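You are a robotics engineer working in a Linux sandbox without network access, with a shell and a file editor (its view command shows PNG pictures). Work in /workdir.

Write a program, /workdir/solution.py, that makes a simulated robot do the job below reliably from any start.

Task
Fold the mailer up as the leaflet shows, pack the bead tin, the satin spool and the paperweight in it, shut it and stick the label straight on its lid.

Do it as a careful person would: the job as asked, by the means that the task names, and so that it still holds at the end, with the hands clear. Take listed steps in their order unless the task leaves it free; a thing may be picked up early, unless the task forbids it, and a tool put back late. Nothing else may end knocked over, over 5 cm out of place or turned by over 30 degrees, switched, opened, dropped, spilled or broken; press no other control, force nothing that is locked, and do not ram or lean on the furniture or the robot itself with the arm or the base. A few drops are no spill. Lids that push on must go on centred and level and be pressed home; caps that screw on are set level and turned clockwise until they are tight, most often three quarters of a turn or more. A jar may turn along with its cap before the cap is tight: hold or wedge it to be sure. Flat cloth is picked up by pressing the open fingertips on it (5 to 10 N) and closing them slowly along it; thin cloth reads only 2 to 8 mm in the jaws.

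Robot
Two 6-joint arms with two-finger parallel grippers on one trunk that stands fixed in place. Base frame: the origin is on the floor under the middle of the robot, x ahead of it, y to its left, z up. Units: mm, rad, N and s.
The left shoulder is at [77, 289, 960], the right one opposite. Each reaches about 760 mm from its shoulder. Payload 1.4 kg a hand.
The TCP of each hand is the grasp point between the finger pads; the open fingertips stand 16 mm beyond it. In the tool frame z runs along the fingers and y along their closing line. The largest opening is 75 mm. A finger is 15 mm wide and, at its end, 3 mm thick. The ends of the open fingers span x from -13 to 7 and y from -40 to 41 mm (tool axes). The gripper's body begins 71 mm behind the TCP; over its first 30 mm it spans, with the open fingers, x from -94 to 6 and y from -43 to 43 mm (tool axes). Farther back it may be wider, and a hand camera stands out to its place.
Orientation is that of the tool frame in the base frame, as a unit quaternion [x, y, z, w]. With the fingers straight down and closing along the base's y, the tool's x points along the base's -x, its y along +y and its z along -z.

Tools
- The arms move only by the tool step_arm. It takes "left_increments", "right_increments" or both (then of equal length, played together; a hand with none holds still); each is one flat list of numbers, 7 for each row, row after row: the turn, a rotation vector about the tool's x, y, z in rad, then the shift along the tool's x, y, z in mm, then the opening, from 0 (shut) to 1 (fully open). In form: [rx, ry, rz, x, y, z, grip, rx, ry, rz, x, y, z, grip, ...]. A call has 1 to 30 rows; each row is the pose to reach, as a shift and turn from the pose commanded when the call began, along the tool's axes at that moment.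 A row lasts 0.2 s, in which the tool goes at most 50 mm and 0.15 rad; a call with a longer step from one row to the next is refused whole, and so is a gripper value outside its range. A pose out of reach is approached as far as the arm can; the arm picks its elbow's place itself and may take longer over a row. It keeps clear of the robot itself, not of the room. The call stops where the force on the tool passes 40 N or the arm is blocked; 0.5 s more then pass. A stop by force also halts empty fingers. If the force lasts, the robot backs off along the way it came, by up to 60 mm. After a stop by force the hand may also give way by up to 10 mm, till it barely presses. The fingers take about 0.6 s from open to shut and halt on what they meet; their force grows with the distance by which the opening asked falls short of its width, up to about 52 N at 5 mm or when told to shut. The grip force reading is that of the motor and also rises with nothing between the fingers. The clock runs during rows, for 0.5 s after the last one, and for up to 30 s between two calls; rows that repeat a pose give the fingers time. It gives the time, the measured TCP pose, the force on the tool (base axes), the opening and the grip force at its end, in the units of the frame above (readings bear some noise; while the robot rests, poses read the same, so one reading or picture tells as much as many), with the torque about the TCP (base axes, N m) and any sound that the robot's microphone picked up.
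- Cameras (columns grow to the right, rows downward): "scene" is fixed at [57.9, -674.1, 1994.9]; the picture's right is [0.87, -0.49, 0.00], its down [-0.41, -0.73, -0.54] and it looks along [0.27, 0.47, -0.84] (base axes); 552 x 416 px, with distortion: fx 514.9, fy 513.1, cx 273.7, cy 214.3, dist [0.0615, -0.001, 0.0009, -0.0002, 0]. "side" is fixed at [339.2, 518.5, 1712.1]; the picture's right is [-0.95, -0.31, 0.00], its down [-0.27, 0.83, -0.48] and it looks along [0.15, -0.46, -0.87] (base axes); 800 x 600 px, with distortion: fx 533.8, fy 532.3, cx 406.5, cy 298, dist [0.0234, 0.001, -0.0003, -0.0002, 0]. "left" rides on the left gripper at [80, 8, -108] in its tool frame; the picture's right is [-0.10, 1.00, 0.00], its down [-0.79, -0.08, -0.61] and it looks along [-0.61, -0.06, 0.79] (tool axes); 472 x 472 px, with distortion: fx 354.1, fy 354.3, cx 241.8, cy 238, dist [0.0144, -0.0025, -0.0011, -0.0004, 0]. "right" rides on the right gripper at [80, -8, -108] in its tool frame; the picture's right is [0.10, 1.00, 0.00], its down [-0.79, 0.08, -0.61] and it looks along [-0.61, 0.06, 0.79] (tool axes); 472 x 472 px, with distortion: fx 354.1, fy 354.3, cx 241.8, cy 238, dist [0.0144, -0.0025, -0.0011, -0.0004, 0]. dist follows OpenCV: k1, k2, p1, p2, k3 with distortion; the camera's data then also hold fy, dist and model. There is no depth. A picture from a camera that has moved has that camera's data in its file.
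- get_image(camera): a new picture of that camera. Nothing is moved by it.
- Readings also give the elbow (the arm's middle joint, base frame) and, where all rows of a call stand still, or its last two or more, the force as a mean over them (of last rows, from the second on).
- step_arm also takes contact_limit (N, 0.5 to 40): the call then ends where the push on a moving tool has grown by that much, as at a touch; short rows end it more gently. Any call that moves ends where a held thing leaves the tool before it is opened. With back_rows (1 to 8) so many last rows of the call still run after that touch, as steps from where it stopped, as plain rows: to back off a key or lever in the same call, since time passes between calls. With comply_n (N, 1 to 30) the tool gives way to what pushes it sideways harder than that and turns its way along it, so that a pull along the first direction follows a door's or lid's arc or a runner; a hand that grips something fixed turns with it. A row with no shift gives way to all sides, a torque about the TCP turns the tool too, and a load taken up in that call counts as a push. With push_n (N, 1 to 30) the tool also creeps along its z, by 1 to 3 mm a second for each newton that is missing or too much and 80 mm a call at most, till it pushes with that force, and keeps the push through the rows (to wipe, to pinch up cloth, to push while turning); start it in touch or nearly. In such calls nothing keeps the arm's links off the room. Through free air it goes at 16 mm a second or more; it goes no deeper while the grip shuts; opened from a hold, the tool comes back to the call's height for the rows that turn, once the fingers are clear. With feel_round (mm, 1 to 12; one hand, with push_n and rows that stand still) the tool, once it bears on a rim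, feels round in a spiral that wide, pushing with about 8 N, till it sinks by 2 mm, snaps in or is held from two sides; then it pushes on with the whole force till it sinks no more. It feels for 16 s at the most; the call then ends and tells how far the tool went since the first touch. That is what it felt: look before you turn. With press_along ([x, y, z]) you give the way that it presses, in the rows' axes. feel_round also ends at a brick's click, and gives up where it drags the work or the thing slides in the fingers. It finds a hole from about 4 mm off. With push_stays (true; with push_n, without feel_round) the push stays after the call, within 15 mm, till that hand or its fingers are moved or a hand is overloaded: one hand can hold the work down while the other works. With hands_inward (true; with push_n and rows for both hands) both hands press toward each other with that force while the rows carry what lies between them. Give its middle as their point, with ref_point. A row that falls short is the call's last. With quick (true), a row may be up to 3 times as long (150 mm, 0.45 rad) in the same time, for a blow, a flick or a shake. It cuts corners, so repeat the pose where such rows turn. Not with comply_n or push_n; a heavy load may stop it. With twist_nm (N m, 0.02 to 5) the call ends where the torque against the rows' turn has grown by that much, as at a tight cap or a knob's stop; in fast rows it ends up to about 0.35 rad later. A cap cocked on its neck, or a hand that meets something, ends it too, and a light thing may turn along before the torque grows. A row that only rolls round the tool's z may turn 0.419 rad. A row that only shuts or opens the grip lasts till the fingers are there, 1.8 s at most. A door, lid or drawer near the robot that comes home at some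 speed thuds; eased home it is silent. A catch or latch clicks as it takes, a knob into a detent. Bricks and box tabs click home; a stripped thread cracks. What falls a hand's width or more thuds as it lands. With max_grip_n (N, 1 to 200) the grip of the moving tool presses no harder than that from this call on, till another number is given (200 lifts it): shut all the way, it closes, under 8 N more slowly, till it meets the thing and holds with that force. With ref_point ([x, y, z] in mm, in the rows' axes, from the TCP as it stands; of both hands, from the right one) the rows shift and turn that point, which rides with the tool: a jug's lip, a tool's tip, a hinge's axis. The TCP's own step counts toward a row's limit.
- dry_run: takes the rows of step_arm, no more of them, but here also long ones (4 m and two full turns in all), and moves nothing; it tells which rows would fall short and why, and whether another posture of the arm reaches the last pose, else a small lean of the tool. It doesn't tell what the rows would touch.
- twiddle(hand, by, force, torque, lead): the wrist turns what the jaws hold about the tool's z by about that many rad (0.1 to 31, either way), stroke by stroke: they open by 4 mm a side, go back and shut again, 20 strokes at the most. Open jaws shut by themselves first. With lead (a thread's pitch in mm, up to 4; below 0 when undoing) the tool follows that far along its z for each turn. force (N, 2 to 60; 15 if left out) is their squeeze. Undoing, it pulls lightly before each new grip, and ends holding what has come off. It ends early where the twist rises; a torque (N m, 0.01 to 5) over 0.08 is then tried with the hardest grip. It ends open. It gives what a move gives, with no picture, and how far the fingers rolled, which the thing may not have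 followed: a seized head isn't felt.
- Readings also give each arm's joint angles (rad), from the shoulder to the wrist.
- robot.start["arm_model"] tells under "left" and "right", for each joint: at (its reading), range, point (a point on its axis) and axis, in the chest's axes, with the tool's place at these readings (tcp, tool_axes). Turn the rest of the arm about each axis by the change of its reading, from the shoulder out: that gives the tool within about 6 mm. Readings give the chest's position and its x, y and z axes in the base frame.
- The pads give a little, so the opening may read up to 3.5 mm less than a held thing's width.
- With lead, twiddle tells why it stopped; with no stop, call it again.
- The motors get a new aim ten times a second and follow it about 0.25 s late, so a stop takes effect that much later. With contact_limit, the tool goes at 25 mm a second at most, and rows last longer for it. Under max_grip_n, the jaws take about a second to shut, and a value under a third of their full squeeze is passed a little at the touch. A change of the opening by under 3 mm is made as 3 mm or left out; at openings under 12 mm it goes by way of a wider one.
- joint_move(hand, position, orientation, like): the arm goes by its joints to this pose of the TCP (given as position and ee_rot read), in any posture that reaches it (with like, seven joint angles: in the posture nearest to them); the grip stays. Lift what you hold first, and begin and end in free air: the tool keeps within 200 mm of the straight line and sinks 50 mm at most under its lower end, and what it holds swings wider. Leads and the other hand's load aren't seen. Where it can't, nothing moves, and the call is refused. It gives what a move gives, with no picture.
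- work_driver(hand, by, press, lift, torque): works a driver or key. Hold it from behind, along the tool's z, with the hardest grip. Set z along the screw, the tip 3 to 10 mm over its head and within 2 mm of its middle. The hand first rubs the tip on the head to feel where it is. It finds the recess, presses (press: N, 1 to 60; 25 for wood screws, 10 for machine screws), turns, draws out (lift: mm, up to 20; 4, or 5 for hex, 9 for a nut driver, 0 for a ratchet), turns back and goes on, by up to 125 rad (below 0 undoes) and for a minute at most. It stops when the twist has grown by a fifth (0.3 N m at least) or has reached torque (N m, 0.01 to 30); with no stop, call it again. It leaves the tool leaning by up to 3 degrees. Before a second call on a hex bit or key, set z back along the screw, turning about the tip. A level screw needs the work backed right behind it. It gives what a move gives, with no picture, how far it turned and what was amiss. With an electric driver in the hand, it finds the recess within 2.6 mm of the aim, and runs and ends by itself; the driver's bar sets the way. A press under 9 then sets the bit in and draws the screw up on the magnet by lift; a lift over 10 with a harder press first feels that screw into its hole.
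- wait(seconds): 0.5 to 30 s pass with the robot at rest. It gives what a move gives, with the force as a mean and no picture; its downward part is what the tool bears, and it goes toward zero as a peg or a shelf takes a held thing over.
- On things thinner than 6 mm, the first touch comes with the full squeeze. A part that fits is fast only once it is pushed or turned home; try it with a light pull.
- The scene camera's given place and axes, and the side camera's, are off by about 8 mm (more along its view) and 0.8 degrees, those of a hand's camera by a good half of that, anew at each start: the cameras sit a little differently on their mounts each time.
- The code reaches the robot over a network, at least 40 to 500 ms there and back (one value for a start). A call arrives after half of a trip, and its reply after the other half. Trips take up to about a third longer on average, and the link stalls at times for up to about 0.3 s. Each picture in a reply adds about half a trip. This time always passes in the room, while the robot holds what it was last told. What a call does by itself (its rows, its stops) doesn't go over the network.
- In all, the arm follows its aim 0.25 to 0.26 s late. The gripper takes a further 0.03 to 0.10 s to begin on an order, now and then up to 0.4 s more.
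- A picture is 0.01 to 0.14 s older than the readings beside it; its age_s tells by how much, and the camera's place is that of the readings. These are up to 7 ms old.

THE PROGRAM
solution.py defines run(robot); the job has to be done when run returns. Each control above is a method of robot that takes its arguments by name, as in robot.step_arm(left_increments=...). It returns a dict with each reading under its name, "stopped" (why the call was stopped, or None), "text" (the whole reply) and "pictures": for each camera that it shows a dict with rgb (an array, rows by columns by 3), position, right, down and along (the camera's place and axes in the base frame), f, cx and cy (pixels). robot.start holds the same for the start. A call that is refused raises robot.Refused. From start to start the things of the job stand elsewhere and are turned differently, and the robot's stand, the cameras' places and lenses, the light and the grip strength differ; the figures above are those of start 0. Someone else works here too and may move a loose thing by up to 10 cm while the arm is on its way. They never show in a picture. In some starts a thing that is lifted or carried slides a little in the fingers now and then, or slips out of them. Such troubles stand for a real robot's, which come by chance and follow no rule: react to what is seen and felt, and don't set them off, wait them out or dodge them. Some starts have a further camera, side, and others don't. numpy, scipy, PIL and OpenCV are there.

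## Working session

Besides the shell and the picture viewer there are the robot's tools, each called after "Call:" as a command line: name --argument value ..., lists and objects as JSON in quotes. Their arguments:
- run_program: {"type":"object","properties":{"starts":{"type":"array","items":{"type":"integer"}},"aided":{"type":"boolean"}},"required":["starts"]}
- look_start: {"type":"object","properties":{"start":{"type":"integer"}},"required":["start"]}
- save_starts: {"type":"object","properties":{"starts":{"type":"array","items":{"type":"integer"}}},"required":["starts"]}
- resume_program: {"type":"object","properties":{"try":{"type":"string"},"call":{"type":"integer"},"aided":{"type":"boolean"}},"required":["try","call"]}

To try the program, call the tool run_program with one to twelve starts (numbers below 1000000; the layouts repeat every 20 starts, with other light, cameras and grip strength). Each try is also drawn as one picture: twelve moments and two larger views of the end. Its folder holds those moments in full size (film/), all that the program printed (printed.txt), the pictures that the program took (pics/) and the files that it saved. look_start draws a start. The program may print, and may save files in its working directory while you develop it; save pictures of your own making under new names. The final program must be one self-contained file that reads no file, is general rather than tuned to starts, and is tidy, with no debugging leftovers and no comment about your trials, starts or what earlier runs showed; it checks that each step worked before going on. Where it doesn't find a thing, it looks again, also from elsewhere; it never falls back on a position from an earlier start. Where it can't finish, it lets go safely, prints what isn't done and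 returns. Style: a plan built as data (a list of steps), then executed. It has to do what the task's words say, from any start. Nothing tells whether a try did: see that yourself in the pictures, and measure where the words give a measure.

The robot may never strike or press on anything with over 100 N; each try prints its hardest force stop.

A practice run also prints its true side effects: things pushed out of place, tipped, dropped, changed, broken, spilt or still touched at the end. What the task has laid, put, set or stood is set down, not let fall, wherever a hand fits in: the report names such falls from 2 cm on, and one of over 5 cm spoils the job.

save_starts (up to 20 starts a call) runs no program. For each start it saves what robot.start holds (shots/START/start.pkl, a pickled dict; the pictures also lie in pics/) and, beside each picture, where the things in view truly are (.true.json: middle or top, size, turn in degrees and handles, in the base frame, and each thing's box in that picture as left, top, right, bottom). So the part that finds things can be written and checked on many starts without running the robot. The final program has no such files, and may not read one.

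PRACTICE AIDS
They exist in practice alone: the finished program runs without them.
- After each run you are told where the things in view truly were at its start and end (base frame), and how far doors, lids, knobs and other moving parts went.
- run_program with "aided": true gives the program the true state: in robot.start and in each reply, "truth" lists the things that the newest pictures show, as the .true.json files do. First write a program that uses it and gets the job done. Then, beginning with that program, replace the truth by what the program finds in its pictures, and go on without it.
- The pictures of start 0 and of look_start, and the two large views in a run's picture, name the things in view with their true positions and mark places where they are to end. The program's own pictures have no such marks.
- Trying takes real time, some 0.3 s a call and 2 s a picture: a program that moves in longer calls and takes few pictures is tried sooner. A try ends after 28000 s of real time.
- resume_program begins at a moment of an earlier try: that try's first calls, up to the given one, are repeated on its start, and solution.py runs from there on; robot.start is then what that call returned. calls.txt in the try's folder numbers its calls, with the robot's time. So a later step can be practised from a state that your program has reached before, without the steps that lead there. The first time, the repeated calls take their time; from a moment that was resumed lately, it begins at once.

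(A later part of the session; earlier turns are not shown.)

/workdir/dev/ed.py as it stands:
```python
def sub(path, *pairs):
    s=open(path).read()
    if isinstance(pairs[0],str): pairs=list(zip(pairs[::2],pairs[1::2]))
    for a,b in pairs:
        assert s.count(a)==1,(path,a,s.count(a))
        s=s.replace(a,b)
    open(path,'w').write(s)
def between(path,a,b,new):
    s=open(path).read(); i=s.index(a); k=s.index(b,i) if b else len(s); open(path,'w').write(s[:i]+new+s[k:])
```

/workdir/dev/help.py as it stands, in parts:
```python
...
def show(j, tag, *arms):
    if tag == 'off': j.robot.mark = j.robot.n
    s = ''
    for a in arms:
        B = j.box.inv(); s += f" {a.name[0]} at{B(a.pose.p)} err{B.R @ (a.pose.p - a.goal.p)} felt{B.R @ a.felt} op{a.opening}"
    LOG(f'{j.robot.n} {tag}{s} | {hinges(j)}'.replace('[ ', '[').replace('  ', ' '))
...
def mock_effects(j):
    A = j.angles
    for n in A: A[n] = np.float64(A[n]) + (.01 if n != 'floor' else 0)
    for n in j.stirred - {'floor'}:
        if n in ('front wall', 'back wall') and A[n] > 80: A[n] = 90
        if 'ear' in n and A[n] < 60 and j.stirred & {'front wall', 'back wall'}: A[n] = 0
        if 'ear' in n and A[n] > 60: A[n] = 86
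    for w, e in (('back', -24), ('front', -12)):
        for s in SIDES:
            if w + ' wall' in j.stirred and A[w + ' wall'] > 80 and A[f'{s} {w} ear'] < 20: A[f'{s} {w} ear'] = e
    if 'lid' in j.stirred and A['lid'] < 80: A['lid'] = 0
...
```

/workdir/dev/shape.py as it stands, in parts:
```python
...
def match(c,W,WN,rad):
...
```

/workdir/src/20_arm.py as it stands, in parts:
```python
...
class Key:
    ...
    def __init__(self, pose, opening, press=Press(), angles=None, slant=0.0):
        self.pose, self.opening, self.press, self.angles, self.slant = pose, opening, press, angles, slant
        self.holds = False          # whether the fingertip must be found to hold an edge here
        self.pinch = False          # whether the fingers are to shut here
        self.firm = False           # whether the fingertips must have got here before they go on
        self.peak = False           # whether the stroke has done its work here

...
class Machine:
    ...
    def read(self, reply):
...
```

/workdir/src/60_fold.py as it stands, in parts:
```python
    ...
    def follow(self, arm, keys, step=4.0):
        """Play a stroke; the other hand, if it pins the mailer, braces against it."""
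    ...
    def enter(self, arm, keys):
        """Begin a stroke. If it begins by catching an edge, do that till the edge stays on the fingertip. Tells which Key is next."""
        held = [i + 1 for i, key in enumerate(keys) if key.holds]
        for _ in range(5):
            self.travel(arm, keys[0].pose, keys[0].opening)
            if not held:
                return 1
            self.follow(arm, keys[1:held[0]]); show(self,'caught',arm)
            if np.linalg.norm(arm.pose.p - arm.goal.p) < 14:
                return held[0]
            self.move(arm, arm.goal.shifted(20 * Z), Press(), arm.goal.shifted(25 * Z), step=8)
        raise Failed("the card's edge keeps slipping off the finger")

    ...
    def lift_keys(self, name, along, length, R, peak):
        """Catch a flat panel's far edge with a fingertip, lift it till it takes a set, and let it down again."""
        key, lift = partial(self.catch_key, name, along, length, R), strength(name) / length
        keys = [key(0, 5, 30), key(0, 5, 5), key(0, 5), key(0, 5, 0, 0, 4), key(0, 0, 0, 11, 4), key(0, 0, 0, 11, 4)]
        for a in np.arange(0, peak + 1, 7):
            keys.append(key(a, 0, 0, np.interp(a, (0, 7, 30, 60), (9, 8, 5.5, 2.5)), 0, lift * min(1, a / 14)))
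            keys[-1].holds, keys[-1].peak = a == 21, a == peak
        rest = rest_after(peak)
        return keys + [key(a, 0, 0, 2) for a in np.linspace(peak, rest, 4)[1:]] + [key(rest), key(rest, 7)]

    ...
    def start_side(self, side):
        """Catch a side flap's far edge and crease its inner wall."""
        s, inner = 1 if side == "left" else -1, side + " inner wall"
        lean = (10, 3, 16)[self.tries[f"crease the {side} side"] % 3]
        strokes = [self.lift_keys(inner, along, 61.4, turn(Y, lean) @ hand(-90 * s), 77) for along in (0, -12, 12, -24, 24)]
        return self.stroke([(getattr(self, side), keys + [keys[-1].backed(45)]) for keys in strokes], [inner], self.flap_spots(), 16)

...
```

Call:
run_program --starts '[48,64,79,74,78,66]' --aided true

```text
start 48: the program ran to its end; ended at 572 s after 254 calls; force stops 0; side effects: none; picture: runs/095_start48/film.png
truly, at the start (base frame, mm): mailer middle [362.0, 151.0, 741.0], turned -53.0 degrees; bead tin middle [358.0, -192.0, 758.0], turned -102.0 degrees; mailer inside top [365.0, 154.0, 743.0], turned -53.0 degrees; satin spool middle [274.0, -165.0, 758.0], turned -102.0 degrees; paperweight middle [445.0, -206.0, 758.0], turned -96.0 degrees; label middle [279.0, 497.0, 815.0], turned -116.0 degrees; mailer left outer wall middle [289.0, 247.0, 741.0], turned to -0.0 degrees (shut 90.0, open 0.0); mailer left wall top middle [268.0, 275.0, 741.0], turned to 0.0 degrees (shut 90.0, open 0.0); mailer left back ear middle [363.0, 289.0, 741.0], turned to 0.0 degrees (shut 90.0, open 0.0); mailer left inner wall middle [247.0, 302.0, 741.0], turned to 0.0 degrees (shut 90.0, open 0.0); mailer left front ear middle [229.0, 187.0, 741.0], turned to -0.0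 degrees (shut 90.0, open 0.0); mailer back wall middle [430.0, 203.0, 741.0], turned to -0.0 degrees (shut 90.0, open 0.0); mailer front wall middle [294.0, 100.0, 741.0], turned to 0.0 degrees (shut 90.0, open 0.0); mailer left lid wing middle [436.0, 334.0, 741.0], turned to 0.0 degrees (shut 90.0, open 0.0); mailer lid middle [497.0, 254.0, 741.0], turned to -0.0 degrees (shut 90.0, open 0.0); label feeder middle [313.0, 480.0, 777.0], turned -116.0 degrees
truly, at the end (base frame, mm): mailer middle [337.0, 145.0, 741.0], turned -98.0 degrees; bead tin middle [358.0, -192.0, 758.0], turned -102.0 degrees; mailer inside top [341.0, 144.0, 743.0], turned -98.0 degrees; satin spool middle [274.0, -165.0, 758.0], turned -102.0 degrees; paperweight middle [445.0, -206.0, 758.0], turned -96.0 degrees; label middle [279.0, 497.0, 815.0], turned -116.0 degrees; mailer left front ear middle [268.0, 264.0, 742.0], turned to -0.0 degrees (shut 90.0, open 0.0); mailer left inner wall middle [362.0, 329.0, 758.0], turned to 3.5 degrees (shut 90.0, open 0.0); mailer left wall top middle [358.0, 298.0, 743.0], turned to 21.7 degrees (shut 90.0, open 0.0); mailer left outer wall middle [353.0, 264.0, 742.0], turned to 0.2 degrees (shut 90.0, open 0.0); mailer right inner wall middle [313.0, -39.0, 757.0], turned to 3.0 degrees (shut 90.0, open 0.0); label feeder middle [313.0, 480.0, 777.0], turned -116.0 degrees; mailer front wall middle [253.0, 156.0, 742.0], turned to 0.1 degrees (shut 90.0, open 0.0); mailer right wall top middle [317.0, -8.0, 743.0], turned to 21.1 degrees (shut 90.0, open 0.0); mailer right outer wall middle [322.0, 26.0, 742.0], turned to 0.3 degrees (shut 90.0, open 0.0); mailer right front ear middle [240.0, 48.0, 742.0], turned to 0.0 degrees (shut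 90.0, open 0.0)
truly, parts that move: mailer left outer wall turns from 90 (shut) to 0 (open) degrees: -0 at the start, -0 to 10.4 on the way, 0.2 at the end; mailer left wall top turns from 90 (shut) to 0 (open) degrees: 0 at the start, 0 to 49.1 on the way, 21.7 at the end; mailer left back ear turns from 90 (shut) to 0 (open) degrees: 0 at the start, 0 to 0 on the way, 0 at the end; mailer left inner wall turns from 90 (shut) to 0 (open) degrees: 0 at the start, 0 to 14.3 on the way, 3.5 at the end; mailer left front ear turns from 90 (shut) to 0 (open) degrees: -0 at the start, -0 to -0 on the way, -0 at the end; mailer back wall turns from 90 (shut) to 0 (open) degrees: -0 at the start, -0 to 0.1 on the way, 0 at the end; mailer front wall turns from 90 (shut) to 0 (open) degrees: 0 at the start, 0 to 0.1 on the way, 0.1 at the end; mailer left lid wing turns from 90 (shut) to 0 (open) degrees: 0 at the start, 0 to 0 on the way, 0 at the end
END 571.2

start 64: the program ran to its end; ended at 574 s after 239 calls; force stops 0; side effects: none; picture: runs/095_start64/film.png
truly, at the start (base frame, mm): mailer middle [371.0, 108.0, 742.0], turned -102.0 degrees; bead tin middle [391.0, -178.0, 758.0], turned -76.0 degrees; mailer inside top [375.0, 108.0, 743.0], turned -102.0 degrees; satin spool middle [303.0, -190.0, 758.0], turned -76.0 degrees; paperweight middle [475.0, -152.0, 758.0], turned -70.0 degrees; label middle [368.0, 478.0, 815.0], turned -97.0 degrees; mailer right inner wall middle [332.0, -77.0, 742.0], turned to -0.1 degrees (shut 90.0, open 0.0); mailer left outer wall middle [397.0, 226.0, 742.0], turned to -0.0 degrees (shut 90.0, open 0.0); mailer front wall middle [288.0, 126.0, 742.0], turned to -0.0 degrees (shut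 90.0, open 0.0); mailer left front ear middle [312.0, 232.0, 742.0], turned to -0.0 degrees (shut 90.0, open 0.0); mailer right wall top middle [339.0, -43.0, 742.0], turned to -0.0 degrees (shut 90.0, open 0.0); order picking board middle [389.0, -173.0, 745.0], turned -76.0 degrees; mailer left wall top middle [404.0, 260.0, 742.0], turned to 0.0 degrees (shut 90.0, open 0.0); mailer right outer wall middle [346.0, -9.0, 742.0], turned to 0.0 degrees (shut 90.0, open 0.0); mailer left back ear middle [476.0, 197.0, 742.0], turned to 0.0 degrees (shut 90.0, open 0.0); mailer back wall middle [455.0, 91.0, 741.0], turned to 0.1 degrees (shut 90.0, open 0.0)
truly, at the end (base frame, mm): mailer middle [355.0, 156.0, 741.0], turned -113.0 degrees; bead tin middle [391.0, -177.0, 758.0], turned -76.0 degrees; mailer inside top [358.0, 154.0, 743.0], turned -113.0 degrees; satin spool middle [303.0, -190.0, 758.0], turned -76.0 degrees; paperweight middle [475.0, -152.0, 758.0], turned -70.0 degrees; label middle [368.0, 478.0, 815.0], turned -97.0 degrees; mailer left front ear middle [319.0, 288.0, 742.0], turned to 0.0 degrees (shut 90.0, open 0.0); mailer right inner wall middle [283.0, -16.0, 757.0], turned to 2.7 degrees (shut 90.0, open 0.0); label feeder middle [406.0, 473.0, 777.0], turned -97.0 degrees; mailer front wall middle [276.0, 188.0, 742.0], turned to 0.1 degrees (shut 90.0, open 0.0); mailer right wall top middle [295.0, 13.0, 743.0], turned to 21.4 degrees (shut 90.0, open 0.0); mailer left outer wall middle [401.0, 267.0, 742.0], turned to 0.0 degrees (shut 90.0, open 0.0); mailer left wall top middle [414.0, 299.0, 742.0], turned to 0.3 degrees (shut 90.0, open 0.0); mailer left inner wall middle [427.0, 330.0, 742.0], turned to 0.4 degrees (shut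 90.0, open 0.0); mailer right outer wall middle [309.0, 45.0, 742.0], turned to 0.1 degrees (shut 90.0, open 0.0); mailer right front ear middle [235.0, 88.0, 742.0], turned to 0.0 degrees (shut 90.0, open 0.0)
truly, parts that move: mailer right inner wall turns from 90 (shut) to 0 (open) degrees: -0.1 at the start, -0.1 to 12.7 on the way, 2.7 at the end; mailer left outer wall turns from 90 (shut) to 0 (open) degrees: -0 at the start, -0 to 3.8 on the way, 0 at the end; mailer front wall turns from 90 (shut) to 0 (open) degrees: -0 at the start, -0 to 0.1 on the way, 0.1 at the end; mailer left front ear turns from 90 (shut) to 0 (open) degrees: -0 at the start, -0 to -0 on the way, 0 at the end; mailer right wall top turns from 90 (shut) to 0 (open) degrees: -0 at the start, -0 to 47.8 on the way, 21.4 at the end; mailer left wall top turns from 90 (shut) to 0 (open) degrees: 0 at the start, -0.2 to 10.2 on the way, 0.3 at the end; mailer right outer wall turns from 90 (shut) to 0 (open) degrees: 0 at the start, -0.1 to 10.9 on the way, 0.1 at the end; mailer left back ear turns from 90 (shut) to 0 (open) degrees: 0 at the start, 0 to 0 on the way, 0 at the end
END 572.1

start 79: the program ran to its end; ended at 413 s after 189 calls; force stops 2, the hardest at 43 N; side effects: none; picture: runs/095_start79/film.png
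truly, at the start (base frame, mm): mailer middle [303.0, 193.0, 741.0], turned -57.0 degrees; bead tin middle [375.0, -124.0, 758.0], turned -83.0 degrees; mailer inside top [307.0, 195.0, 743.0], turned -57.0 degrees; satin spool middle [287.0, -126.0, 758.0], turned -83.0 degrees; paperweight middle [462.0, -109.0, 758.0], turned -77.0 degrees; label middle [299.0, 531.0, 815.0], turned -95.0 degrees; mailer left outer wall middle [238.0, 293.0, 741.0], turned to -0.0 degrees (shut 90.0, open 0.0); mailer left back ear middle [314.0, 330.0, 741.0], turned to 0.0 degrees (shut 90.0, open 0.0); mailer back wall middle [375.0, 240.0, 741.0], turned to -0.0 degrees (shut 90.0, open 0.0); mailer left wall top middle [219.0, 322.0, 741.0], turned to 0.0 degrees (shut 90.0, open 0.0); mailer left front ear middle [173.0, 238.0, 741.0], turned to -0.0 degrees (shut 90.0, open 0.0); mailer left inner wall middle [200.0, 351.0, 741.0], turned to 0.0 degrees (shut 90.0, open 0.0); mailer front wall middle [232.0, 146.0, 741.0], turned to 0.0 degrees (shut 90.0, open 0.0); mailer left lid wing middle [390.0, 369.0, 741.0], turned to 0.0 degrees (shut 90.0, open 0.0); mailer lid middle [445.0, 286.0, 741.0], turned to -0.0 degrees (shut 90.0, open 0.0); mailer right back ear middle [433.0, 148.0, 741.0], turned to 0.0 degrees (shut 90.0, open 0.0)
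truly, at the end (base frame, mm): mailer middle [319.0, 239.0, 742.0], turned -102.0 degrees; bead tin middle [375.0, -124.0, 758.0], turned -83.0 degrees; mailer inside top [323.0, 239.0, 743.0], turned -102.0 degrees; satin spool middle [287.0, -126.0, 758.0], turned -83.0 degrees; paperweight middle [462.0, -109.0, 758.0], turned -77.0 degrees; label middle [299.0, 531.0, 815.0], turned -95.0 degrees; label feeder middle [337.0, 528.0, 777.0], turned -95.0 degrees; mailer left front ear middle [259.0, 363.0, 742.0], turned to 0.0 degrees (shut 90.0, open 0.0); mailer left wall top middle [351.0, 391.0, 742.0], turned to 0.1 degrees (shut 90.0, open 0.0); mailer left inner wall middle [358.0, 425.0, 742.0], turned to -0.0 degrees (shut 90.0, open 0.0); mailer left outer wall middle [344.0, 357.0, 741.0], turned to -0.0 degrees (shut 90.0, open 0.0); mailer right inner wall middle [280.0, 55.0, 748.0], turned to 2.0 degrees (shut 90.0, open 0.0); mailer left back ear middle [424.0, 329.0, 742.0], turned to 0.0 degrees (shut 90.0, open 0.0); mailer front wall middle [236.0, 257.0, 742.0], turned to 0.1 degrees (shut 90.0, open 0.0); mailer right wall top middle [287.0, 88.0, 742.0], turned to 8.4 degrees (shut 90.0, open 0.0); mailer right outer wall middle [294.0, 122.0, 742.0], turned to 0.1 degrees (shut 90.0, open 0.0)
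truly, parts that move: mailer left outer wall turns from 90 (shut) to 0 (open) degrees: -0 at the start, -0 to 0.5 on the way, -0 at the end; mailer left back ear turns from 90 (shut) to 0 (open) degrees: 0 at the start, 0 to 0 on the way, 0 at the end; mailer back wall turns from 90 (shut) to 0 (open) degrees: -0 at the start, -0 to -0 on the way, -0 at the end; mailer left wall top turns from 90 (shut) to 0 (open) degrees: 0 at the start, 0 to 0.1 on the way, 0.1 at the end; mailer left front ear turns from 90 (shut) to 0 (open) degrees: -0 at the start, -0 to -0 on the way, 0 at the end; mailer left inner wall turns from 90 (shut) to 0 (open) degrees: 0 at the start, 0 to 0 on the way, -0 at the end; mailer front wall turns from 90 (shut) to 0 (open) degrees: 0 at the start, 0 to 0.1 on the way, 0.1 at the end; mailer left lid wing turns from 90 (shut) to 0 (open) degrees: 0 at the start, 0 to 0 on the way, 0 at the end
trial right: the arm stopped short: stopped in row 8 (left hand): the force on the tool passed its limit at 40 N (the readings are from after the stop); the commanded pose is now the measured one
trial left: the arm stopped short: stopped in row 14 (left hand): the force on the tool passed its limit at 43 N (the readings are from after the stop); the commanded pose is now the measured one
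END 411.6

start 74: the program ran to its end; ended at 335 s after 149 calls; force stops 0; side effects: none; picture: runs/095_start74/film.png
truly, at the start (base frame, mm): mailer middle [356.0, 108.0, 741.0], turned -88.0 degrees; bead tin middle [399.0, -214.0, 758.0], turned -74.0 degrees; mailer inside top [360.0, 108.0, 743.0], turned -88.0 degrees; satin spool middle [312.0, -230.0, 758.0], turned -74.0 degrees; paperweight middle [482.0, -185.0, 758.0], turned -68.0 degrees; label middle [371.0, 424.0, 815.0], turned -107.0 degrees; mailer left outer wall middle [352.0, 228.0, 741.0], turned to -0.0 degrees (shut 90.0, open 0.0); mailer left wall top middle [350.0, 263.0, 741.0], turned to 0.0 degrees (shut 90.0, open 0.0); mailer left front ear middle [268.0, 213.0, 741.0], turned to -0.0 degrees (shut 90.0, open 0.0); mailer left back ear middle [436.0, 220.0, 741.0], turned to 0.0 degrees (shut 90.0, open 0.0); mailer front wall middle [271.0, 105.0, 741.0], turned to 0.0 degrees (shut 90.0, open 0.0); mailer back wall middle [442.0, 111.0, 741.0], turned to -0.0 degrees (shut 90.0, open 0.0); mailer left inner wall middle [349.0, 297.0, 741.0], turned to 0.0 degrees (shut 90.0, open 0.0); mailer left lid wing middle [522.0, 215.0, 741.0], turned to 0.0 degrees (shut 90.0, open 0.0); mailer lid middle [526.0, 115.0, 741.0], turned to -0.0 degrees (shut 90.0, open 0.0); mailer right outer wall middle [361.0, -12.0, 741.0], turned to -0.0 degrees (shut 90.0, open 0.0)
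truly, at the end (base frame, mm): mailer middle [357.0, 108.0, 741.0], turned -88.0 degrees; bead tin middle [399.0, -214.0, 758.0], turned -74.0 degrees; mailer inside top [361.0, 108.0, 743.0], turned -88.0 degrees; satin spool middle [312.0, -230.0, 758.0], turned -74.0 degrees; paperweight middle [482.0, -185.0, 758.0], turned -68.0 degrees; label middle [371.0, 424.0, 815.0], turned -107.0 degrees; mailer left front ear middle [268.0, 213.0, 742.0], turned to 0.0 degrees (shut 90.0, open 0.0); mailer left inner wall middle [349.0, 297.0, 742.0], turned to -0.0 degrees (shut 90.0, open 0.0); mailer left wall top middle [350.0, 263.0, 742.0], turned to -0.0 degrees (shut 90.0, open 0.0); mailer left outer wall middle [352.0, 228.0, 742.0], turned to 0.0 degrees (shut 90.0, open 0.0); label feeder middle [408.0, 412.0, 777.0], turned -107.0 degrees; mailer right inner wall middle [364.0, -77.0, 757.0], turned to 2.6 degrees (shut 90.0, open 0.0); mailer right front ear middle [277.0, -4.0, 742.0], turned to 0.0 degrees (shut 90.0, open 0.0); mailer right wall top middle [363.0, -46.0, 743.0], turned to 21.8 degrees (shut 90.0, open 0.0); mailer front wall middle [271.0, 105.0, 742.0], turned to 0.0 degrees (shut 90.0, open 0.0); mailer right outer wall middle [361.0, -12.0, 742.0], turned to 0.4 degrees (shut 90.0, open 0.0)
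truly, parts that move: mailer left outer wall turns from 90 (shut) to 0 (open) degrees: -0 at the start, -0 to -0 on the way, 0 at the end; mailer left wall top turns from 90 (shut) to 0 (open) degrees: 0 at the start, 0 to 0 on the way, -0 at the end; mailer left front ear turns from 90 (shut) to 0 (open) degrees: -0 at the start, -0 to -0 on the way, 0 at the end; mailer left back ear turns from 90 (shut) to 0 (open) degrees: 0 at the start, 0 to 0 on the way, 0 at the end; mailer front wall turns from 90 (shut) to 0 (open) degrees: 0 at the start, 0 to 0 on the way, 0 at the end; mailer back wall turns from 90 (shut) to 0 (open) degrees: -0 at the start, -0 to -0 on the way, 0 at the end; mailer left inner wall turns from 90 (shut) to 0 (open) degrees: 0 at the start, 0 to 0 on the way, -0 at the end; mailer left lid wing turns from 90 (shut) to 0 (open) degrees: 0 at the start, 0 to 0 on the way, 0 at the end
EXC

start 78: the program ran to its end; ended at 525 s after 216 calls; force stops 0; side effects: none; picture: runs/095_start78/film.png
truly, at the start (base frame, mm): mailer middle [426.0, 60.0, 741.0], turned -111.0 degrees; bead tin middle [430.0, -294.0, 758.0], turned -87.0 degrees; mailer inside top [430.0, 58.0, 743.0], turned -111.0 degrees; satin spool middle [341.0, -289.0, 758.0], turned -87.0 degrees; paperweight middle [517.0, -285.0, 758.0], turned -81.0 degrees; label middle [396.0, 394.0, 815.0], turned -114.0 degrees; mailer front wall middle [347.0, 91.0, 741.0], turned to 0.0 degrees (shut 90.0, open 0.0); mailer left front ear middle [387.0, 192.0, 741.0], turned to -0.0 degrees (shut 90.0, open 0.0); mailer right front ear middle [308.0, -11.0, 741.0], turned to -0.0 degrees (shut 90.0, open 0.0); mailer left outer wall middle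 [469.0, 172.0, 741.0], turned to -0.0 degrees (shut 90.0, open 0.0); mailer right outer wall middle [383.0, -52.0, 741.0], turned to -0.0 degrees (shut 90.0, open 0.0); mailer left wall top middle [482.0, 204.0, 741.0], turned to 0.0 degrees (shut 90.0, open 0.0); mailer right wall top middle [370.0, -85.0, 741.0], turned to 0.0 degrees (shut 90.0, open 0.0); mailer back wall middle [506.0, 29.0, 741.0], turned to -0.0 degrees (shut 90.0, open 0.0); mailer left inner wall middle [494.0, 236.0, 741.0], turned to 0.0 degrees (shut 90.0, open 0.0); mailer right inner wall middle [358.0, -117.0, 741.0], turned to 0.0 degrees (shut 90.0, open 0.0)
truly, at the end (base frame, mm): mailer middle [426.0, 60.0, 742.0], turned -111.0 degrees; bead tin middle [430.0, -294.0, 758.0], turned -87.0 degrees; mailer inside top [429.0, 58.0, 743.0], turned -111.0 degrees; satin spool middle [341.0, -289.0, 758.0], turned -87.0 degrees; paperweight middle [517.0, -285.0, 758.0], turned -81.0 degrees; label middle [396.0, 394.0, 815.0], turned -114.0 degrees; mailer right inner wall middle [358.0, -114.0, 755.0], turned to 3.1 degrees (shut 90.0, open 0.0); label feeder middle [431.0, 379.0, 777.0], turned -114.0 degrees; mailer left front ear middle [387.0, 192.0, 742.0], turned to 0.0 degrees (shut 90.0, open 0.0); mailer right wall top middle [369.0, -84.0, 743.0], turned to 18.2 degrees (shut 90.0, open 0.0); mailer right front ear middle [308.0, -11.0, 742.0], turned to 0.0 degrees (shut 90.0, open 0.0); mailer right outer wall middle [382.0, -52.0, 742.0], turned to 0.1 degrees (shut 90.0, open 0.0); mailer front wall middle [346.0, 91.0, 742.0], turned to 0.1 degrees (shut 90.0, open 0.0); mailer left inner wall middle [493.0, 233.0, 757.0], turned to 2.4 degrees (shut 90.0, open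 0.0); mailer left wall top middle [482.0, 204.0, 743.0], turned to 21.5 degrees (shut 90.0, open 0.0); mailer left outer wall middle [469.0, 171.0, 742.0], turned to 0.3 degrees (shut 90.0, open 0.0)
truly, parts that move: mailer front wall turns from 90 (shut) to 0 (open) degrees: 0 at the start, 0 to 0.1 on the way, 0.1 at the end; mailer left front ear turns from 90 (shut) to 0 (open) degrees: -0 at the start, -0 to -0 on the way, 0 at the end; mailer right front ear turns from 90 (shut) to 0 (open) degrees: -0 at the start, -0 to -0 on the way, 0 at the end; mailer left outer wall turns from 90 (shut) to 0 (open) degrees: -0 at the start, -0 to 6.9 on the way, 0.3 at the end; mailer right outer wall turns from 90 (shut) to 0 (open) degrees: -0 at the start, -0 to 7.6 on the way, 0.1 at the end; mailer left wall top turns from 90 (shut) to 0 (open) degrees: 0 at the start, 0 to 48.7 on the way, 21.5 at the end; mailer right wall top turns from 90 (shut) to 0 (open) degrees: 0 at the start, 0 to 42.9 on the way, 18.2 at the end; mailer back wall turns from 90 (shut) to 0 (open) degrees: -0 at the start, -0 to -0 on the way, 0 at the end
END 523.4

start 66: the program ran to its end; ended at 322 s after 153 calls; force stops 0; side effects: none; picture: runs/095_start66/film.png
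truly, at the start (base frame, mm): mailer middle [431.0, 43.0, 741.0], turned -72.0 degrees; bead tin middle [420.0, -307.0, 758.0], turned -87.0 degrees; mailer inside top [435.0, 44.0, 743.0], turned -72.0 degrees; satin spool middle [332.0, -303.0, 758.0], turned -87.0 degrees; paperweight middle [508.0, -298.0, 758.0], turned -81.0 degrees; label middle [429.0, 353.0, 815.0], turned -101.0 degrees; mailer right front ear middle [384.0, -86.0, 741.0], turned to -0.0 degrees (shut 90.0, open 0.0); order picking board middle [420.0, -302.0, 744.0], turned -87.0 degrees; mailer right inner wall middle [489.0, -138.0, 741.0], turned to 0.0 degrees (shut 90.0, open 0.0); mailer right wall top middle [478.0, -105.0, 741.0], turned to 0.0 degrees (shut 90.0, open 0.0); mailer right outer wall middle [468.0, -72.0, 741.0], turned to -0.0 degrees (shut 90.0, open 0.0); label feeder middle [466.0, 346.0, 777.0], turned -101.0 degrees; mailer front wall middle [350.0, 17.0, 741.0], turned to 0.0 degrees (shut 90.0, open 0.0); mailer left inner wall middle [374.0, 223.0, 741.0], turned to 0.0 degrees (shut 90.0, open 0.0); mailer right back ear middle [544.0, -36.0, 741.0], turned to 0.0 degrees (shut 90.0, open 0.0); mailer left wall top middle [385.0, 190.0, 741.0], turned to 0.0 degrees (shut 90.0, open 0.0)
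truly, at the end (base frame, mm): mailer middle [431.0, 43.0, 741.0], turned -72.0 degrees; bead tin middle [420.0, -307.0, 758.0], turned -87.0 degrees; mailer inside top [435.0, 44.0, 743.0], turned -72.0 degrees; satin spool middle [332.0, -303.0, 758.0], turned -87.0 degrees; paperweight middle [508.0, -298.0, 758.0], turned -81.0 degrees; label middle [429.0, 353.0, 815.0], turned -101.0 degrees; mailer left inner wall middle [374.0, 223.0, 742.0], turned to -0.0 degrees (shut 90.0, open 0.0); mailer left front ear middle [318.0, 121.0, 742.0], turned to 0.0 degrees (shut 90.0, open 0.0); mailer left wall top middle [384.0, 191.0, 742.0], turned to -0.0 degrees (shut 90.0, open 0.0); mailer left outer wall middle [395.0, 158.0, 742.0], turned to 0.1 degrees (shut 90.0, open 0.0); mailer right front ear middle [384.0, -86.0, 742.0], turned to 0.0 degrees (shut 90.0, open 0.0); label feeder middle [466.0, 346.0, 777.0], turned -101.0 degrees; order picking board middle [420.0, -302.0, 744.0], turned -87.0 degrees; mailer right inner wall middle [488.0, -133.0, 758.0], turned to 7.7 degrees (shut 90.0, open 0.0); mailer front wall middle [350.0, 17.0, 742.0], turned to 0.1 degrees (shut 90.0, open 0.0); mailer left back ear middle [478.0, 172.0, 742.0], turned to 0.0 degrees (shut 90.0, open 0.0)
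truly, parts that move: mailer right front ear turns from 90 (shut) to 0 (open) degrees: -0 at the start, -0 to -0 on the way, 0 at the end; mailer right inner wall turns from 90 (shut) to 0 (open) degrees: 0 at the start, 0 to 20.8 on the way, 7.7 at the end; mailer right wall top turns from 90 (shut) to 0 (open) degrees: 0 at the start, 0 to 44.5 on the way, 19.2 at the end; mailer right outer wall turns from 90 (shut) to 0 (open) degrees: -0 at the start, -0 to 6.9 on the way, 0.4 at the end; mailer front wall turns from 90 (shut) to 0 (open) degrees: 0 at the start, 0 to 0.1 on the way, 0.1 at the end; mailer left inner wall turns from 90 (shut) to 0 (open) degrees: 0 at the start, 0 to 0 on the way, -0 at the end; mailer right back ear turns from 90 (shut) to 0 (open) degrees: 0 at the start, 0 to 0 on the way, 0 at the end; mailer left wall top turns from 90 (shut) to 0 (open) degrees: 0 at the start, 0 to 0 on the way, -0 at the end
EXC
```

```bash
cd /workdir; cat /tmp/cpu.log | tail -12; for s in 48 64 79 74 78 66; do echo "=== $s"; python3 - runs/095_start$s/log.txt <<'P'
import sys,re
cur=None
for l in open(sys.argv[1]):
    l=l.rstrip()
    if l.startswith('--'):
        if cur: print(cur)
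        cur=l[3:].replace('variant ','')+':'
    elif cur and re.match(r'\d+ (caught|k1|wait|peak|set) ',l) or cur and re.match(r'\d+ k1\d ',l):
        f=re.search(r'felt\[(.*?)\]',l)[1].split(); z=re.search(r'at\[(.*?)\]',l)[1].split()
        ang=' '.join(re.findall(r'[LR](?:wt|iw)=[-\d.]+',l))
        cur+=f" {l.split()[1][0]}({abs(float(f[1])):.1f},{float(f[2]):.1f} z{float(z[2]):.0f}{' '+ang if l.split()[1]=='peak' else ''})"
    elif l.startswith(('!!','STOP')) or 'Error' in l: print('   ',l[:150])
print(cur)
P
done
```

```text
14:14:37 0.23 0.24 1.23  0.5 kdamond.0 0.4 python3.13 0.3 process_api 
14:16:37 0.62 0.36 1.15  6.9 python3.13 6.7 python3.13 6.4 python3.13 
14:18:37 0.32 0.38 1.06 10.4 python3.13 9.9 python3.13 6.0 python3.13 
14:20:37 0.25 0.31 0.95  6.4 python3.13 5.8 python3.13 5.6 python3.13 
14:22:37 0.17 0.27 0.86  7.0 python3.13 5.5 python3.13 3.5 python3.13 
14:24:37 0.16 0.23 0.77  0.5 kdamond.0 0.4 python3.13 0.3 process_api 
14:26:37 0.02 0.15 0.67  0.5 kdamond.0 0.4 python3.13 0.3 process_api 
14:28:37 0.01 0.11 0.59  0.5 kdamond.0 0.4 python3.13 0.3 process_api 
14:30:37 0.00 0.07 0.51  0.5 kdamond.0 0.4 python3.13 0.3 process_api 
14:32:37 0.02 0.05 0.45  0.5 kdamond.0 0.4 python3.13 0.3 process_api 
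14:34:37 0.00 0.03 0.39  0.5 kdamond.0 0.4 python3.13 0.3 process_api 
=== 48
right (10, 0, 0): c(7.3,-2.4 z28) k(6.7,-2.2 z33) w(6.3,-1.7 z34) w(6.3,-1.8 z34) k(6.0,-2.0 z39) w(6.0,-2.0 z39) w(6.0,-2.1 z39)
right (17, 0, 0): c(7.3,-2.6 z30) k(6.3,-1.6 z35) w(6.3,-1.6 z35) w(6.2,-1.5 z35) k(6.1,-2.3 z41) w(6.0,-2.3 z41) w(5.9,-2.2 z41)
right (24, 0, 0): c(6.5,-1.0 z32) k(5.6,-1.1 z37) w(5.6,-1.1 z37) w(5.6,-1.1 z37) k(5.0,-1.1 z43) w(5.1,-1.1 z43) w(5.0,-1.1 z43)
right (10, 6, 8): c(6.4,-1.6 z28) k(6.5,-2.2 z34) w(6.4,-2.1 z34) w(6.4,-2.1 z34) k(5.8,-2.9 z40) w(5.8,-2.9 z40) w(5.8,-2.9 z41)
right (10, -6, 8): c(6.9,-2.5 z30) k(6.4,-2.5 z34) w(6.4,-2.5 z34) w(6.4,-2.5 z35) k(5.7,-2.0 z40) w(5.7,-1.9 z40) w(5.7,-2.0 z40)
fast right: s(10.3,-3.5 z6) p(3.8,-1.5 z62 Rwt=48.5 Riw=16.2)
left (10, 0, 0): c(7.0,0.1 z24) k(6.5,-1.1 z31) w(6.5,-1.4 z32) w(6.5,-1.3 z32) k(5.8,-1.2 z38) w(5.8,-1.2 z38) w(5.8,-1.2 z38)
left (17, 0, 0): c(6.8,0.4 z25) k(6.1,-0.3 z32) w(6.0,-0.4 z32) w(6.0,-0.4 z32) k(5.7,-0.6 z38) w(5.7,-0.6 z38) w(5.7,-0.7 z38)
left (24, 0, 0): c(6.0,0.6 z28) k(4.1,0.4 z34) w(4.0,0.5 z35) w(4.0,0.4 z35) k(3.7,0.1 z40) w(3.6,0.2 z40) w(3.7,0.1 z40)
left (10, 6, 8): c(7.0,-0.4 z25) k(6.6,-1.1 z32) w(6.5,-1.1 z32) w(6.5,-1.1 z32) k(6.2,-1.1 z38) w(6.1,-1.0 z37) w(6.1,-1.1 z37)
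left (10, -6, 8): c(6.7,-0.4 z25) k(6.5,-0.4 z31) w(6.4,-0.3 z31) w(6.3,-0.5 z31) k(6.0,-0.7 z37) w(5.9,-0.9 z37) w(5.9,-1.0 z37)
fast left: s(10.8,-2.9 z3) p(1.7,-0.1 z62 Lwt=49.1 Liw=14.3)
=== 64
right (10, 0, 0): c(7.1,-1.8 z27) k(6.7,-2.8 z34) w(6.7,-2.8 z34) w(6.7,-2.8 z34) k(5.9,-1.8 z37) w(5.9,-1.8 z38) w(5.9,-1.9 z38)
right (17, 0, 0): c(7.1,-1.9 z30) k(6.2,-1.4 z35) w(6.3,-1.4 z35) w(6.2,-1.5 z35) k(5.8,-1.8 z40) w(5.9,-2.2 z40) w(5.9,-2.2 z40)
right (24, 0, 0): c(5.3,-0.0 z32) k(4.7,-0.8 z39) w(4.7,-0.8 z39) w(4.7,-0.8 z39) k(4.4,-1.0 z43) w(4.4,-1.0 z43) w(4.4,-1.0 z43)
right (10, 6, 8): c(6.9,-2.4 z29) k(6.3,-1.8 z33) w(6.3,-2.0 z34) w(6.3,-2.0 z34) k(5.7,-1.5 z38) w(5.6,-1.5 z38) w(5.6,-1.5 z38)
right (10, -6, 8): c(6.9,-1.9 z29) k(6.1,-2.4 z36) w(6.1,-2.4 z36) w(6.1,-2.4 z36) k(5.7,-1.7 z39) w(5.6,-1.6 z39) w(5.6,-1.6 z39)
fast right: s(10.8,-3.7 z5) p(2.9,-1.4 z63 Riw=12.6 Rwt=47.8)
left (10, 0, 0): c(7.4,1.5 z19) k(6.5,1.1 z28) w(6.5,1.1 z28) w(6.4,1.1 z28) k(6.4,0.9 z32) w(6.4,1.0 z32) w(6.3,0.9 z32)
left (17, 0, 0): c(7.1,1.5 z21) k(6.6,1.1 z28) w(6.5,1.1 z28) w(6.5,1.1 z28) k(6.1,1.4 z34) w(6.0,1.5 z34) w(6.0,1.5 z34)
left (24, 0, 0): c(0.3,0.0 z31)
left (10, 6, 8): c(0.4,1.6 z22)
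left (10, -6, 8): c(7.2,1.1 z22) k(6.7,1.3 z28) w(6.6,1.3 z28) w(6.6,1.3 z28) k(6.2,1.8 z34) w(6.1,1.8 z34) w(6.1,1.8 z34)
fast left: s(11.4,-4.9 z6) p(0.2,-0.9 z60 )
=== 79
right (10, 0, 0): c(6.7,-0.4 z28) k(6.0,0.3 z30) w(6.0,-2.3 z36) w(6.0,-2.3 z36) k(5.6,-0.8 z38) w(5.6,-0.8 z38) w(5.5,-0.7 z38)
right (17, 0, 0): c(6.4,0.2 z26) k(5.7,0.4 z30) w(5.7,0.3 z31) w(5.7,0.3 z31) k(5.2,-0.9 z41) w(5.2,-0.9 z41) w(5.2,-1.0 z41)
right (24, 0, 0): c(6.4,-0.6 z29) k(5.5,-0.3 z33) w(5.4,-0.3 z33) w(4.5,-0.8 z36) k(3.4,-0.2 z42) w(3.4,-0.1 z42) w(3.4,-0.1 z42)
right (10, 6, 8): c(6.4,-1.2 z27) k(6.0,-1.6 z33) w(5.9,-1.6 z33) w(5.9,-1.6 z33) k(5.4,-0.8 z37) w(5.4,-0.8 z37) w(5.3,-0.8 z37)
    !!  trial right the arm stopped short: stopped in row 8 (left hand): the force on the tool passed its limit at 40 N (the readings are from after the s
right (10, -6, 8): c(6.2,-0.7 z24) k(5.8,-0.2 z28) w(5.7,-0.2 z28) w(5.7,-0.3 z28) k(4.5,0.1 z42) w(4.5,0.0 z42) w(4.4,0.1 z42)
    !!  trial left the arm stopped short: stopped in row 14 (left hand): the force on the tool passed its limit at 43 N (the readings are from after the s
left (10, 0, 0):
=== 74
right (10, 0, 0): c(7.1,-1.8 z27) k(6.3,-1.7 z32) w(6.3,-1.7 z32) w(6.2,-1.8 z33) k(5.6,-1.3 z38) w(5.6,-1.2 z37) w(5.5,-1.3 z38)
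right (17, 0, 0): c(7.0,-1.0 z27) k(6.2,-1.3 z33) w(6.2,-1.2 z33) w(6.2,-1.2 z33) k(6.1,-2.1 z39) w(6.0,-2.1 z39) w(6.0,-2.2 z39)
right (24, 0, 0): c(7.1,-1.0 z29) k(5.9,-1.0 z35) w(5.8,-1.0 z35) w(5.9,-1.0 z36) k(5.5,-1.5 z42) w(5.5,-1.6 z42) w(5.5,-1.5 z42)
right (10, 6, 8): c(6.9,-1.6 z26) k(6.3,-1.4 z32) w(6.3,-1.5 z32) w(6.3,-1.5 z32) k(6.2,-2.9 z39) w(6.2,-3.0 z39) w(6.2,-3.0 z39)
right (10, -6, 8): c(6.6,-1.5 z27) k(6.1,-1.2 z33) w(6.0,-1.1 z32) w(6.0,-1.1 z32) k(5.7,-2.4 z40) w(5.6,-2.4 z40) w(5.7,-2.5 z40)
    OverflowError: cannot convert float infinity to integer
fast right: s(10.9,-3.5 z5) p(2.3,-0.0 z62 Riw=12.5 Rwt=47.8)
=== 78
right (10, 0, 0): c(7.2,-2.6 z28) k(6.4,-2.2 z33) w(6.4,-2.2 z33) w(6.3,-2.3 z33) k(5.8,-1.7 z38) w(5.8,-1.8 z38) w(5.8,-1.7 z38)
right (17, 0, 0): c(7.2,-2.2 z30) k(6.5,-1.9 z35) w(6.4,-1.9 z35) w(6.4,-1.9 z36) k(6.4,-2.3 z40) w(6.4,-2.3 z40) w(6.4,-2.3 z40)
right (24, 0, 0): c(7.4,-1.7 z31) k(6.9,-2.1 z36) w(7.0,-2.2 z36) w(6.9,-2.2 z36) k(6.1,-1.8 z42) w(6.1,-1.9 z42) w(6.1,-1.9 z42)
right (10, 6, 8): c(6.7,-2.9 z29) k(6.6,-2.8 z34) w(6.6,-2.9 z35) w(6.6,-2.9 z35) k(6.1,-2.4 z39) w(6.1,-2.4 z39) w(6.1,-2.4 z40)
right (10, -6, 8): c(6.9,-2.7 z30) k(6.1,-2.3 z34) w(6.0,-2.3 z35) w(6.0,-2.3 z35) k(5.8,-2.7 z40) w(5.7,-2.6 z40) w(5.6,-2.6 z40)
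fast right: s(10.3,-2.9 z5) p(2.8,-0.8 z62 Rwt=42.9 Riw=14.7)
left (10, 0, 0): c(6.8,-0.1 z24) k(6.5,0.8 z30) w(6.4,0.8 z30) w(6.4,0.8 z29) k(6.0,0.2 z35) w(5.9,0.2 z35) w(5.9,0.2 z35)
left (17, 0, 0): c(6.7,0.6 z25) k(6.1,0.8 z29) w(6.1,0.9 z29) w(6.0,0.8 z30) k(5.8,0.1 z35) w(5.7,0.1 z35) w(5.7,0.1 z35)
left (24, 0, 0): c(6.3,0.3 z26) k(5.5,1.4 z32) w(5.6,1.4 z32) w(5.5,1.3 z32) k(5.2,-0.1 z37) w(5.2,-0.1 z38) w(5.2,-0.2 z38)
left (10, 6, 8): c(7.0,2.0 z23) k(6.5,1.8 z28) w(6.5,1.9 z28) w(6.4,1.9 z28) k(5.9,1.7 z35) w(5.9,1.7 z35) w(5.9,1.7 z35)
left (10, -6, 8): c(6.8,0.9 z22) k(6.3,0.6 z29) w(6.2,0.4 z29) w(6.2,0.3 z29) k(5.9,0.1 z36) w(5.8,0.2 z36) w(5.8,0.2 z36)
fast left: s(9.8,0.8 z5) p(2.3,-0.7 z60 Lwt=48.7 Liw=14.0)
=== 66
right (10, 0, 0): c(6.9,-1.6 z28) k(6.4,-0.9 z31) w(6.4,-0.9 z31) w(6.4,-1.0 z31) k(6.0,-1.0 z36) w(5.9,-1.1 z36) w(5.9,-1.1 z37)
right (17, 0, 0): c(6.9,-0.9 z26) k(6.2,-0.3 z31) w(6.2,-0.3 z31) w(6.2,-0.4 z32) k(5.8,-1.3 z39) w(5.8,-1.3 z39) w(5.8,-1.4 z39)
right (24, 0, 0): c(5.7,0.3 z30) k(4.5,0.7 z36) w(4.4,0.7 z36) w(4.4,0.7 z36) k(3.7,0.7 z40) w(3.7,0.7 z40) w(3.7,0.7 z40)
right (10, 6, 8): c(6.7,-0.8 z26) k(6.1,-1.2 z33) w(6.1,-1.3 z33) w(6.0,-1.4 z33) k(5.5,-0.8 z37) w(5.4,-0.7 z37) w(5.4,-0.8 z37)
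right (10, -6, 8): c(6.0,-0.3 z31) k(5.4,-0.2 z35) w(5.4,-0.2 z35) w(5.3,-0.2 z36) k(5.0,-2.0 z41) w(4.9,-2.0 z41) w(4.9,-2.1 z42)
    OverflowError: cannot convert float infinity to integer
fast right: s(10.3,-1.8 z5) p(2.4,-1.5 z62 Riw=20.8 Rwt=44.5)
```

```bash
cd /workdir && python3 - <<'P'
exec(open('dev/ed.py').read())
sub('src/60_fold.py', "keys[-1].holds, keys[-1].peak = a == 21, a == peak", "keys[-1].holds, keys[-1].brisk, keys[-1].peak = a == 21, 21 < a < peak - 7, a == peak",
'''        held = [i + 1 for i, key in enumerate(keys) if key.holds]
''','''        held, brisk = [i + 1 for i, key in enumerate(keys) if key.holds], [key for key in keys if key.brisk]
''',
'''                return held[0]
''','''                if brisk:
                    self.follow(arm, brisk, step=9); show(self,'brisk',arm)
                return held[0] + len(brisk)
''',
"lean = (10, 3, 16)[", "lean = (17, 11, 21)[")
sub('src/20_arm.py', '''        self.pinch = False ''','''        self.brisk = False          # whether the stroke is to pass here without a pause
        self.pinch = False ''')
P
grep -vE "wait|k1[01] " runs/095_start79/log.txt | sed -n '/trial right/,$p' | sed -E "s/np.float64//g; s/([0-9]\.[0-9])[0-9]{4,}/\1/g" | grep -v "stops so far" | cut -c1-200 | tail -42
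```

```text
  option [280.4 194.2] 32 -1.3
-- variant right (10, 0, 0)
90 caught r at[ 1. -203.5  27.6] err[1. 0.1 3.3] felt[-0.2 6.7 -0.4] op24.1 | M303,193,741 33 t0 Row=1.1 Rwt=10.1 Riw=10.0
98 away | M303,193,741 33 t0 Row=0.7 Rwt=1.0 Riw=1.1
-- variant right (17, 0, 0)
100 caught r at[ 0.2 -202.9  26.2] err[0.2 1. 0.1] felt[-0.3 6.4 0.2] op24.1 | M303,193,741 33 t0 Row=2.9 Rwt=8.9 Riw=8.6
108 away | M303,193,741 33 t0 Row=0.5 Rwt=1.6 Riw=1.2
-- variant right (24, 0, 0)
110 caught r at[ -0.4 -202.  29. ] err[-0.4 2.4 1.3] felt[0.  6.4 -0.6] op24.1 | M303,193,741 33 t0 Row=2.0 Rwt=11.1 Riw=10.4
118 away | M303,193,741 33 t0 Row=0.5 Rwt=6.1 Riw=1.9
-- variant right (10, 6, 8)
120 caught r at[ 3.5 -202.8  27. ] err[1.1 0.3 2.3] felt[0.1 6.4 -1.2] op24.3 | M303,193,741 33 t0 Rwt=14.4 Riw=9.4
128 away | M303,193,741 33 t0 Rwt=5.7 Riw=0.8
-- variant right (10, -6, 8)
130 caught r at[ -1.3 -203.  23.6] err[4.6 1.2 -1.1] felt[-0.6 6.2 -0.7] op24.1 | M303,193,741 33 t0 Rwt=13.7 Riw=7.8
   call 137 ['stopped in row 8 (left hand): the force on the tool passed its limit at 40 N (the readings are from after the stop); the commanded pose is now the measured one'] stopped in row 8 (left h
!!  trial right the arm stopped short: stopped in row 8 (left hand): the force on the tool passed its limit at 40 N (the readings are from after the stop); the commanded pose is now the measured one
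  resync [7.3 7.3 9. ]
  resync [-0.1 -0.5 -0.4]
  state Rwt=3
  look 2 call 151 box [282.3 194.3] 32 cpu 15 19:56
## trial left 0 call 151
  room ((-73.1), 'trunk')
   pin right [ 15.  -40.    3.8] 32.0 [-0.7 -0.7 -0.3] [ 0.2  0.2 -1. ] twist 0.34 (64, 'stand')
  option [282.3 194.3] 32 89.1
  room ((3.4), 'feeder')
   pin right [-15.  -40.    3.8] 60.0 [-0.8  0.5  0.3] [-0.2  0.1 -1. ] twist 0.34 (47, 'stand')
  option [310. 240.] -20 12.5
 shift [310. 240.] -20 slide 0
  off aim right [  3.8   8.1 -16.4  11.9   5.2   4.2]
  state Rwt=4 Riw=4
  look 3 call 171 box [297.6 240.4] -13 cpu 20 20:45
  room ((-31.2), 'feeder')
   pin right [ 15.  -40.    3.8] 32.0 [-0.7  0.7  0.3] [-0.2  0.2 -1. ] twist 0.34 (50, 'right outer wall')
-- variant left (10, 0, 0)
   call 176 ['stopped in row 14 (left hand): the force on the tool passed its limit at 43 N (the readings are from after the stop); the commanded pose is now the measured one'] stopped in row 14 (left
!!  trial left the arm stopped short: stopped in row 14 (left hand): the force on the tool passed its limit at 43 N (the readings are from after the stop); the commanded pose is now the measured one
  resync [-0.1 -0.2 -0.5]
  resync [-0.1  0.9  0.1]
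  off aim right [  0.4  13.  -15.   13.3  -0.5  -0.4]
  state Rwt=4 Riw=4
  look 4 call 189 box [297.2 239.9] -13 cpu 24 21:15
```

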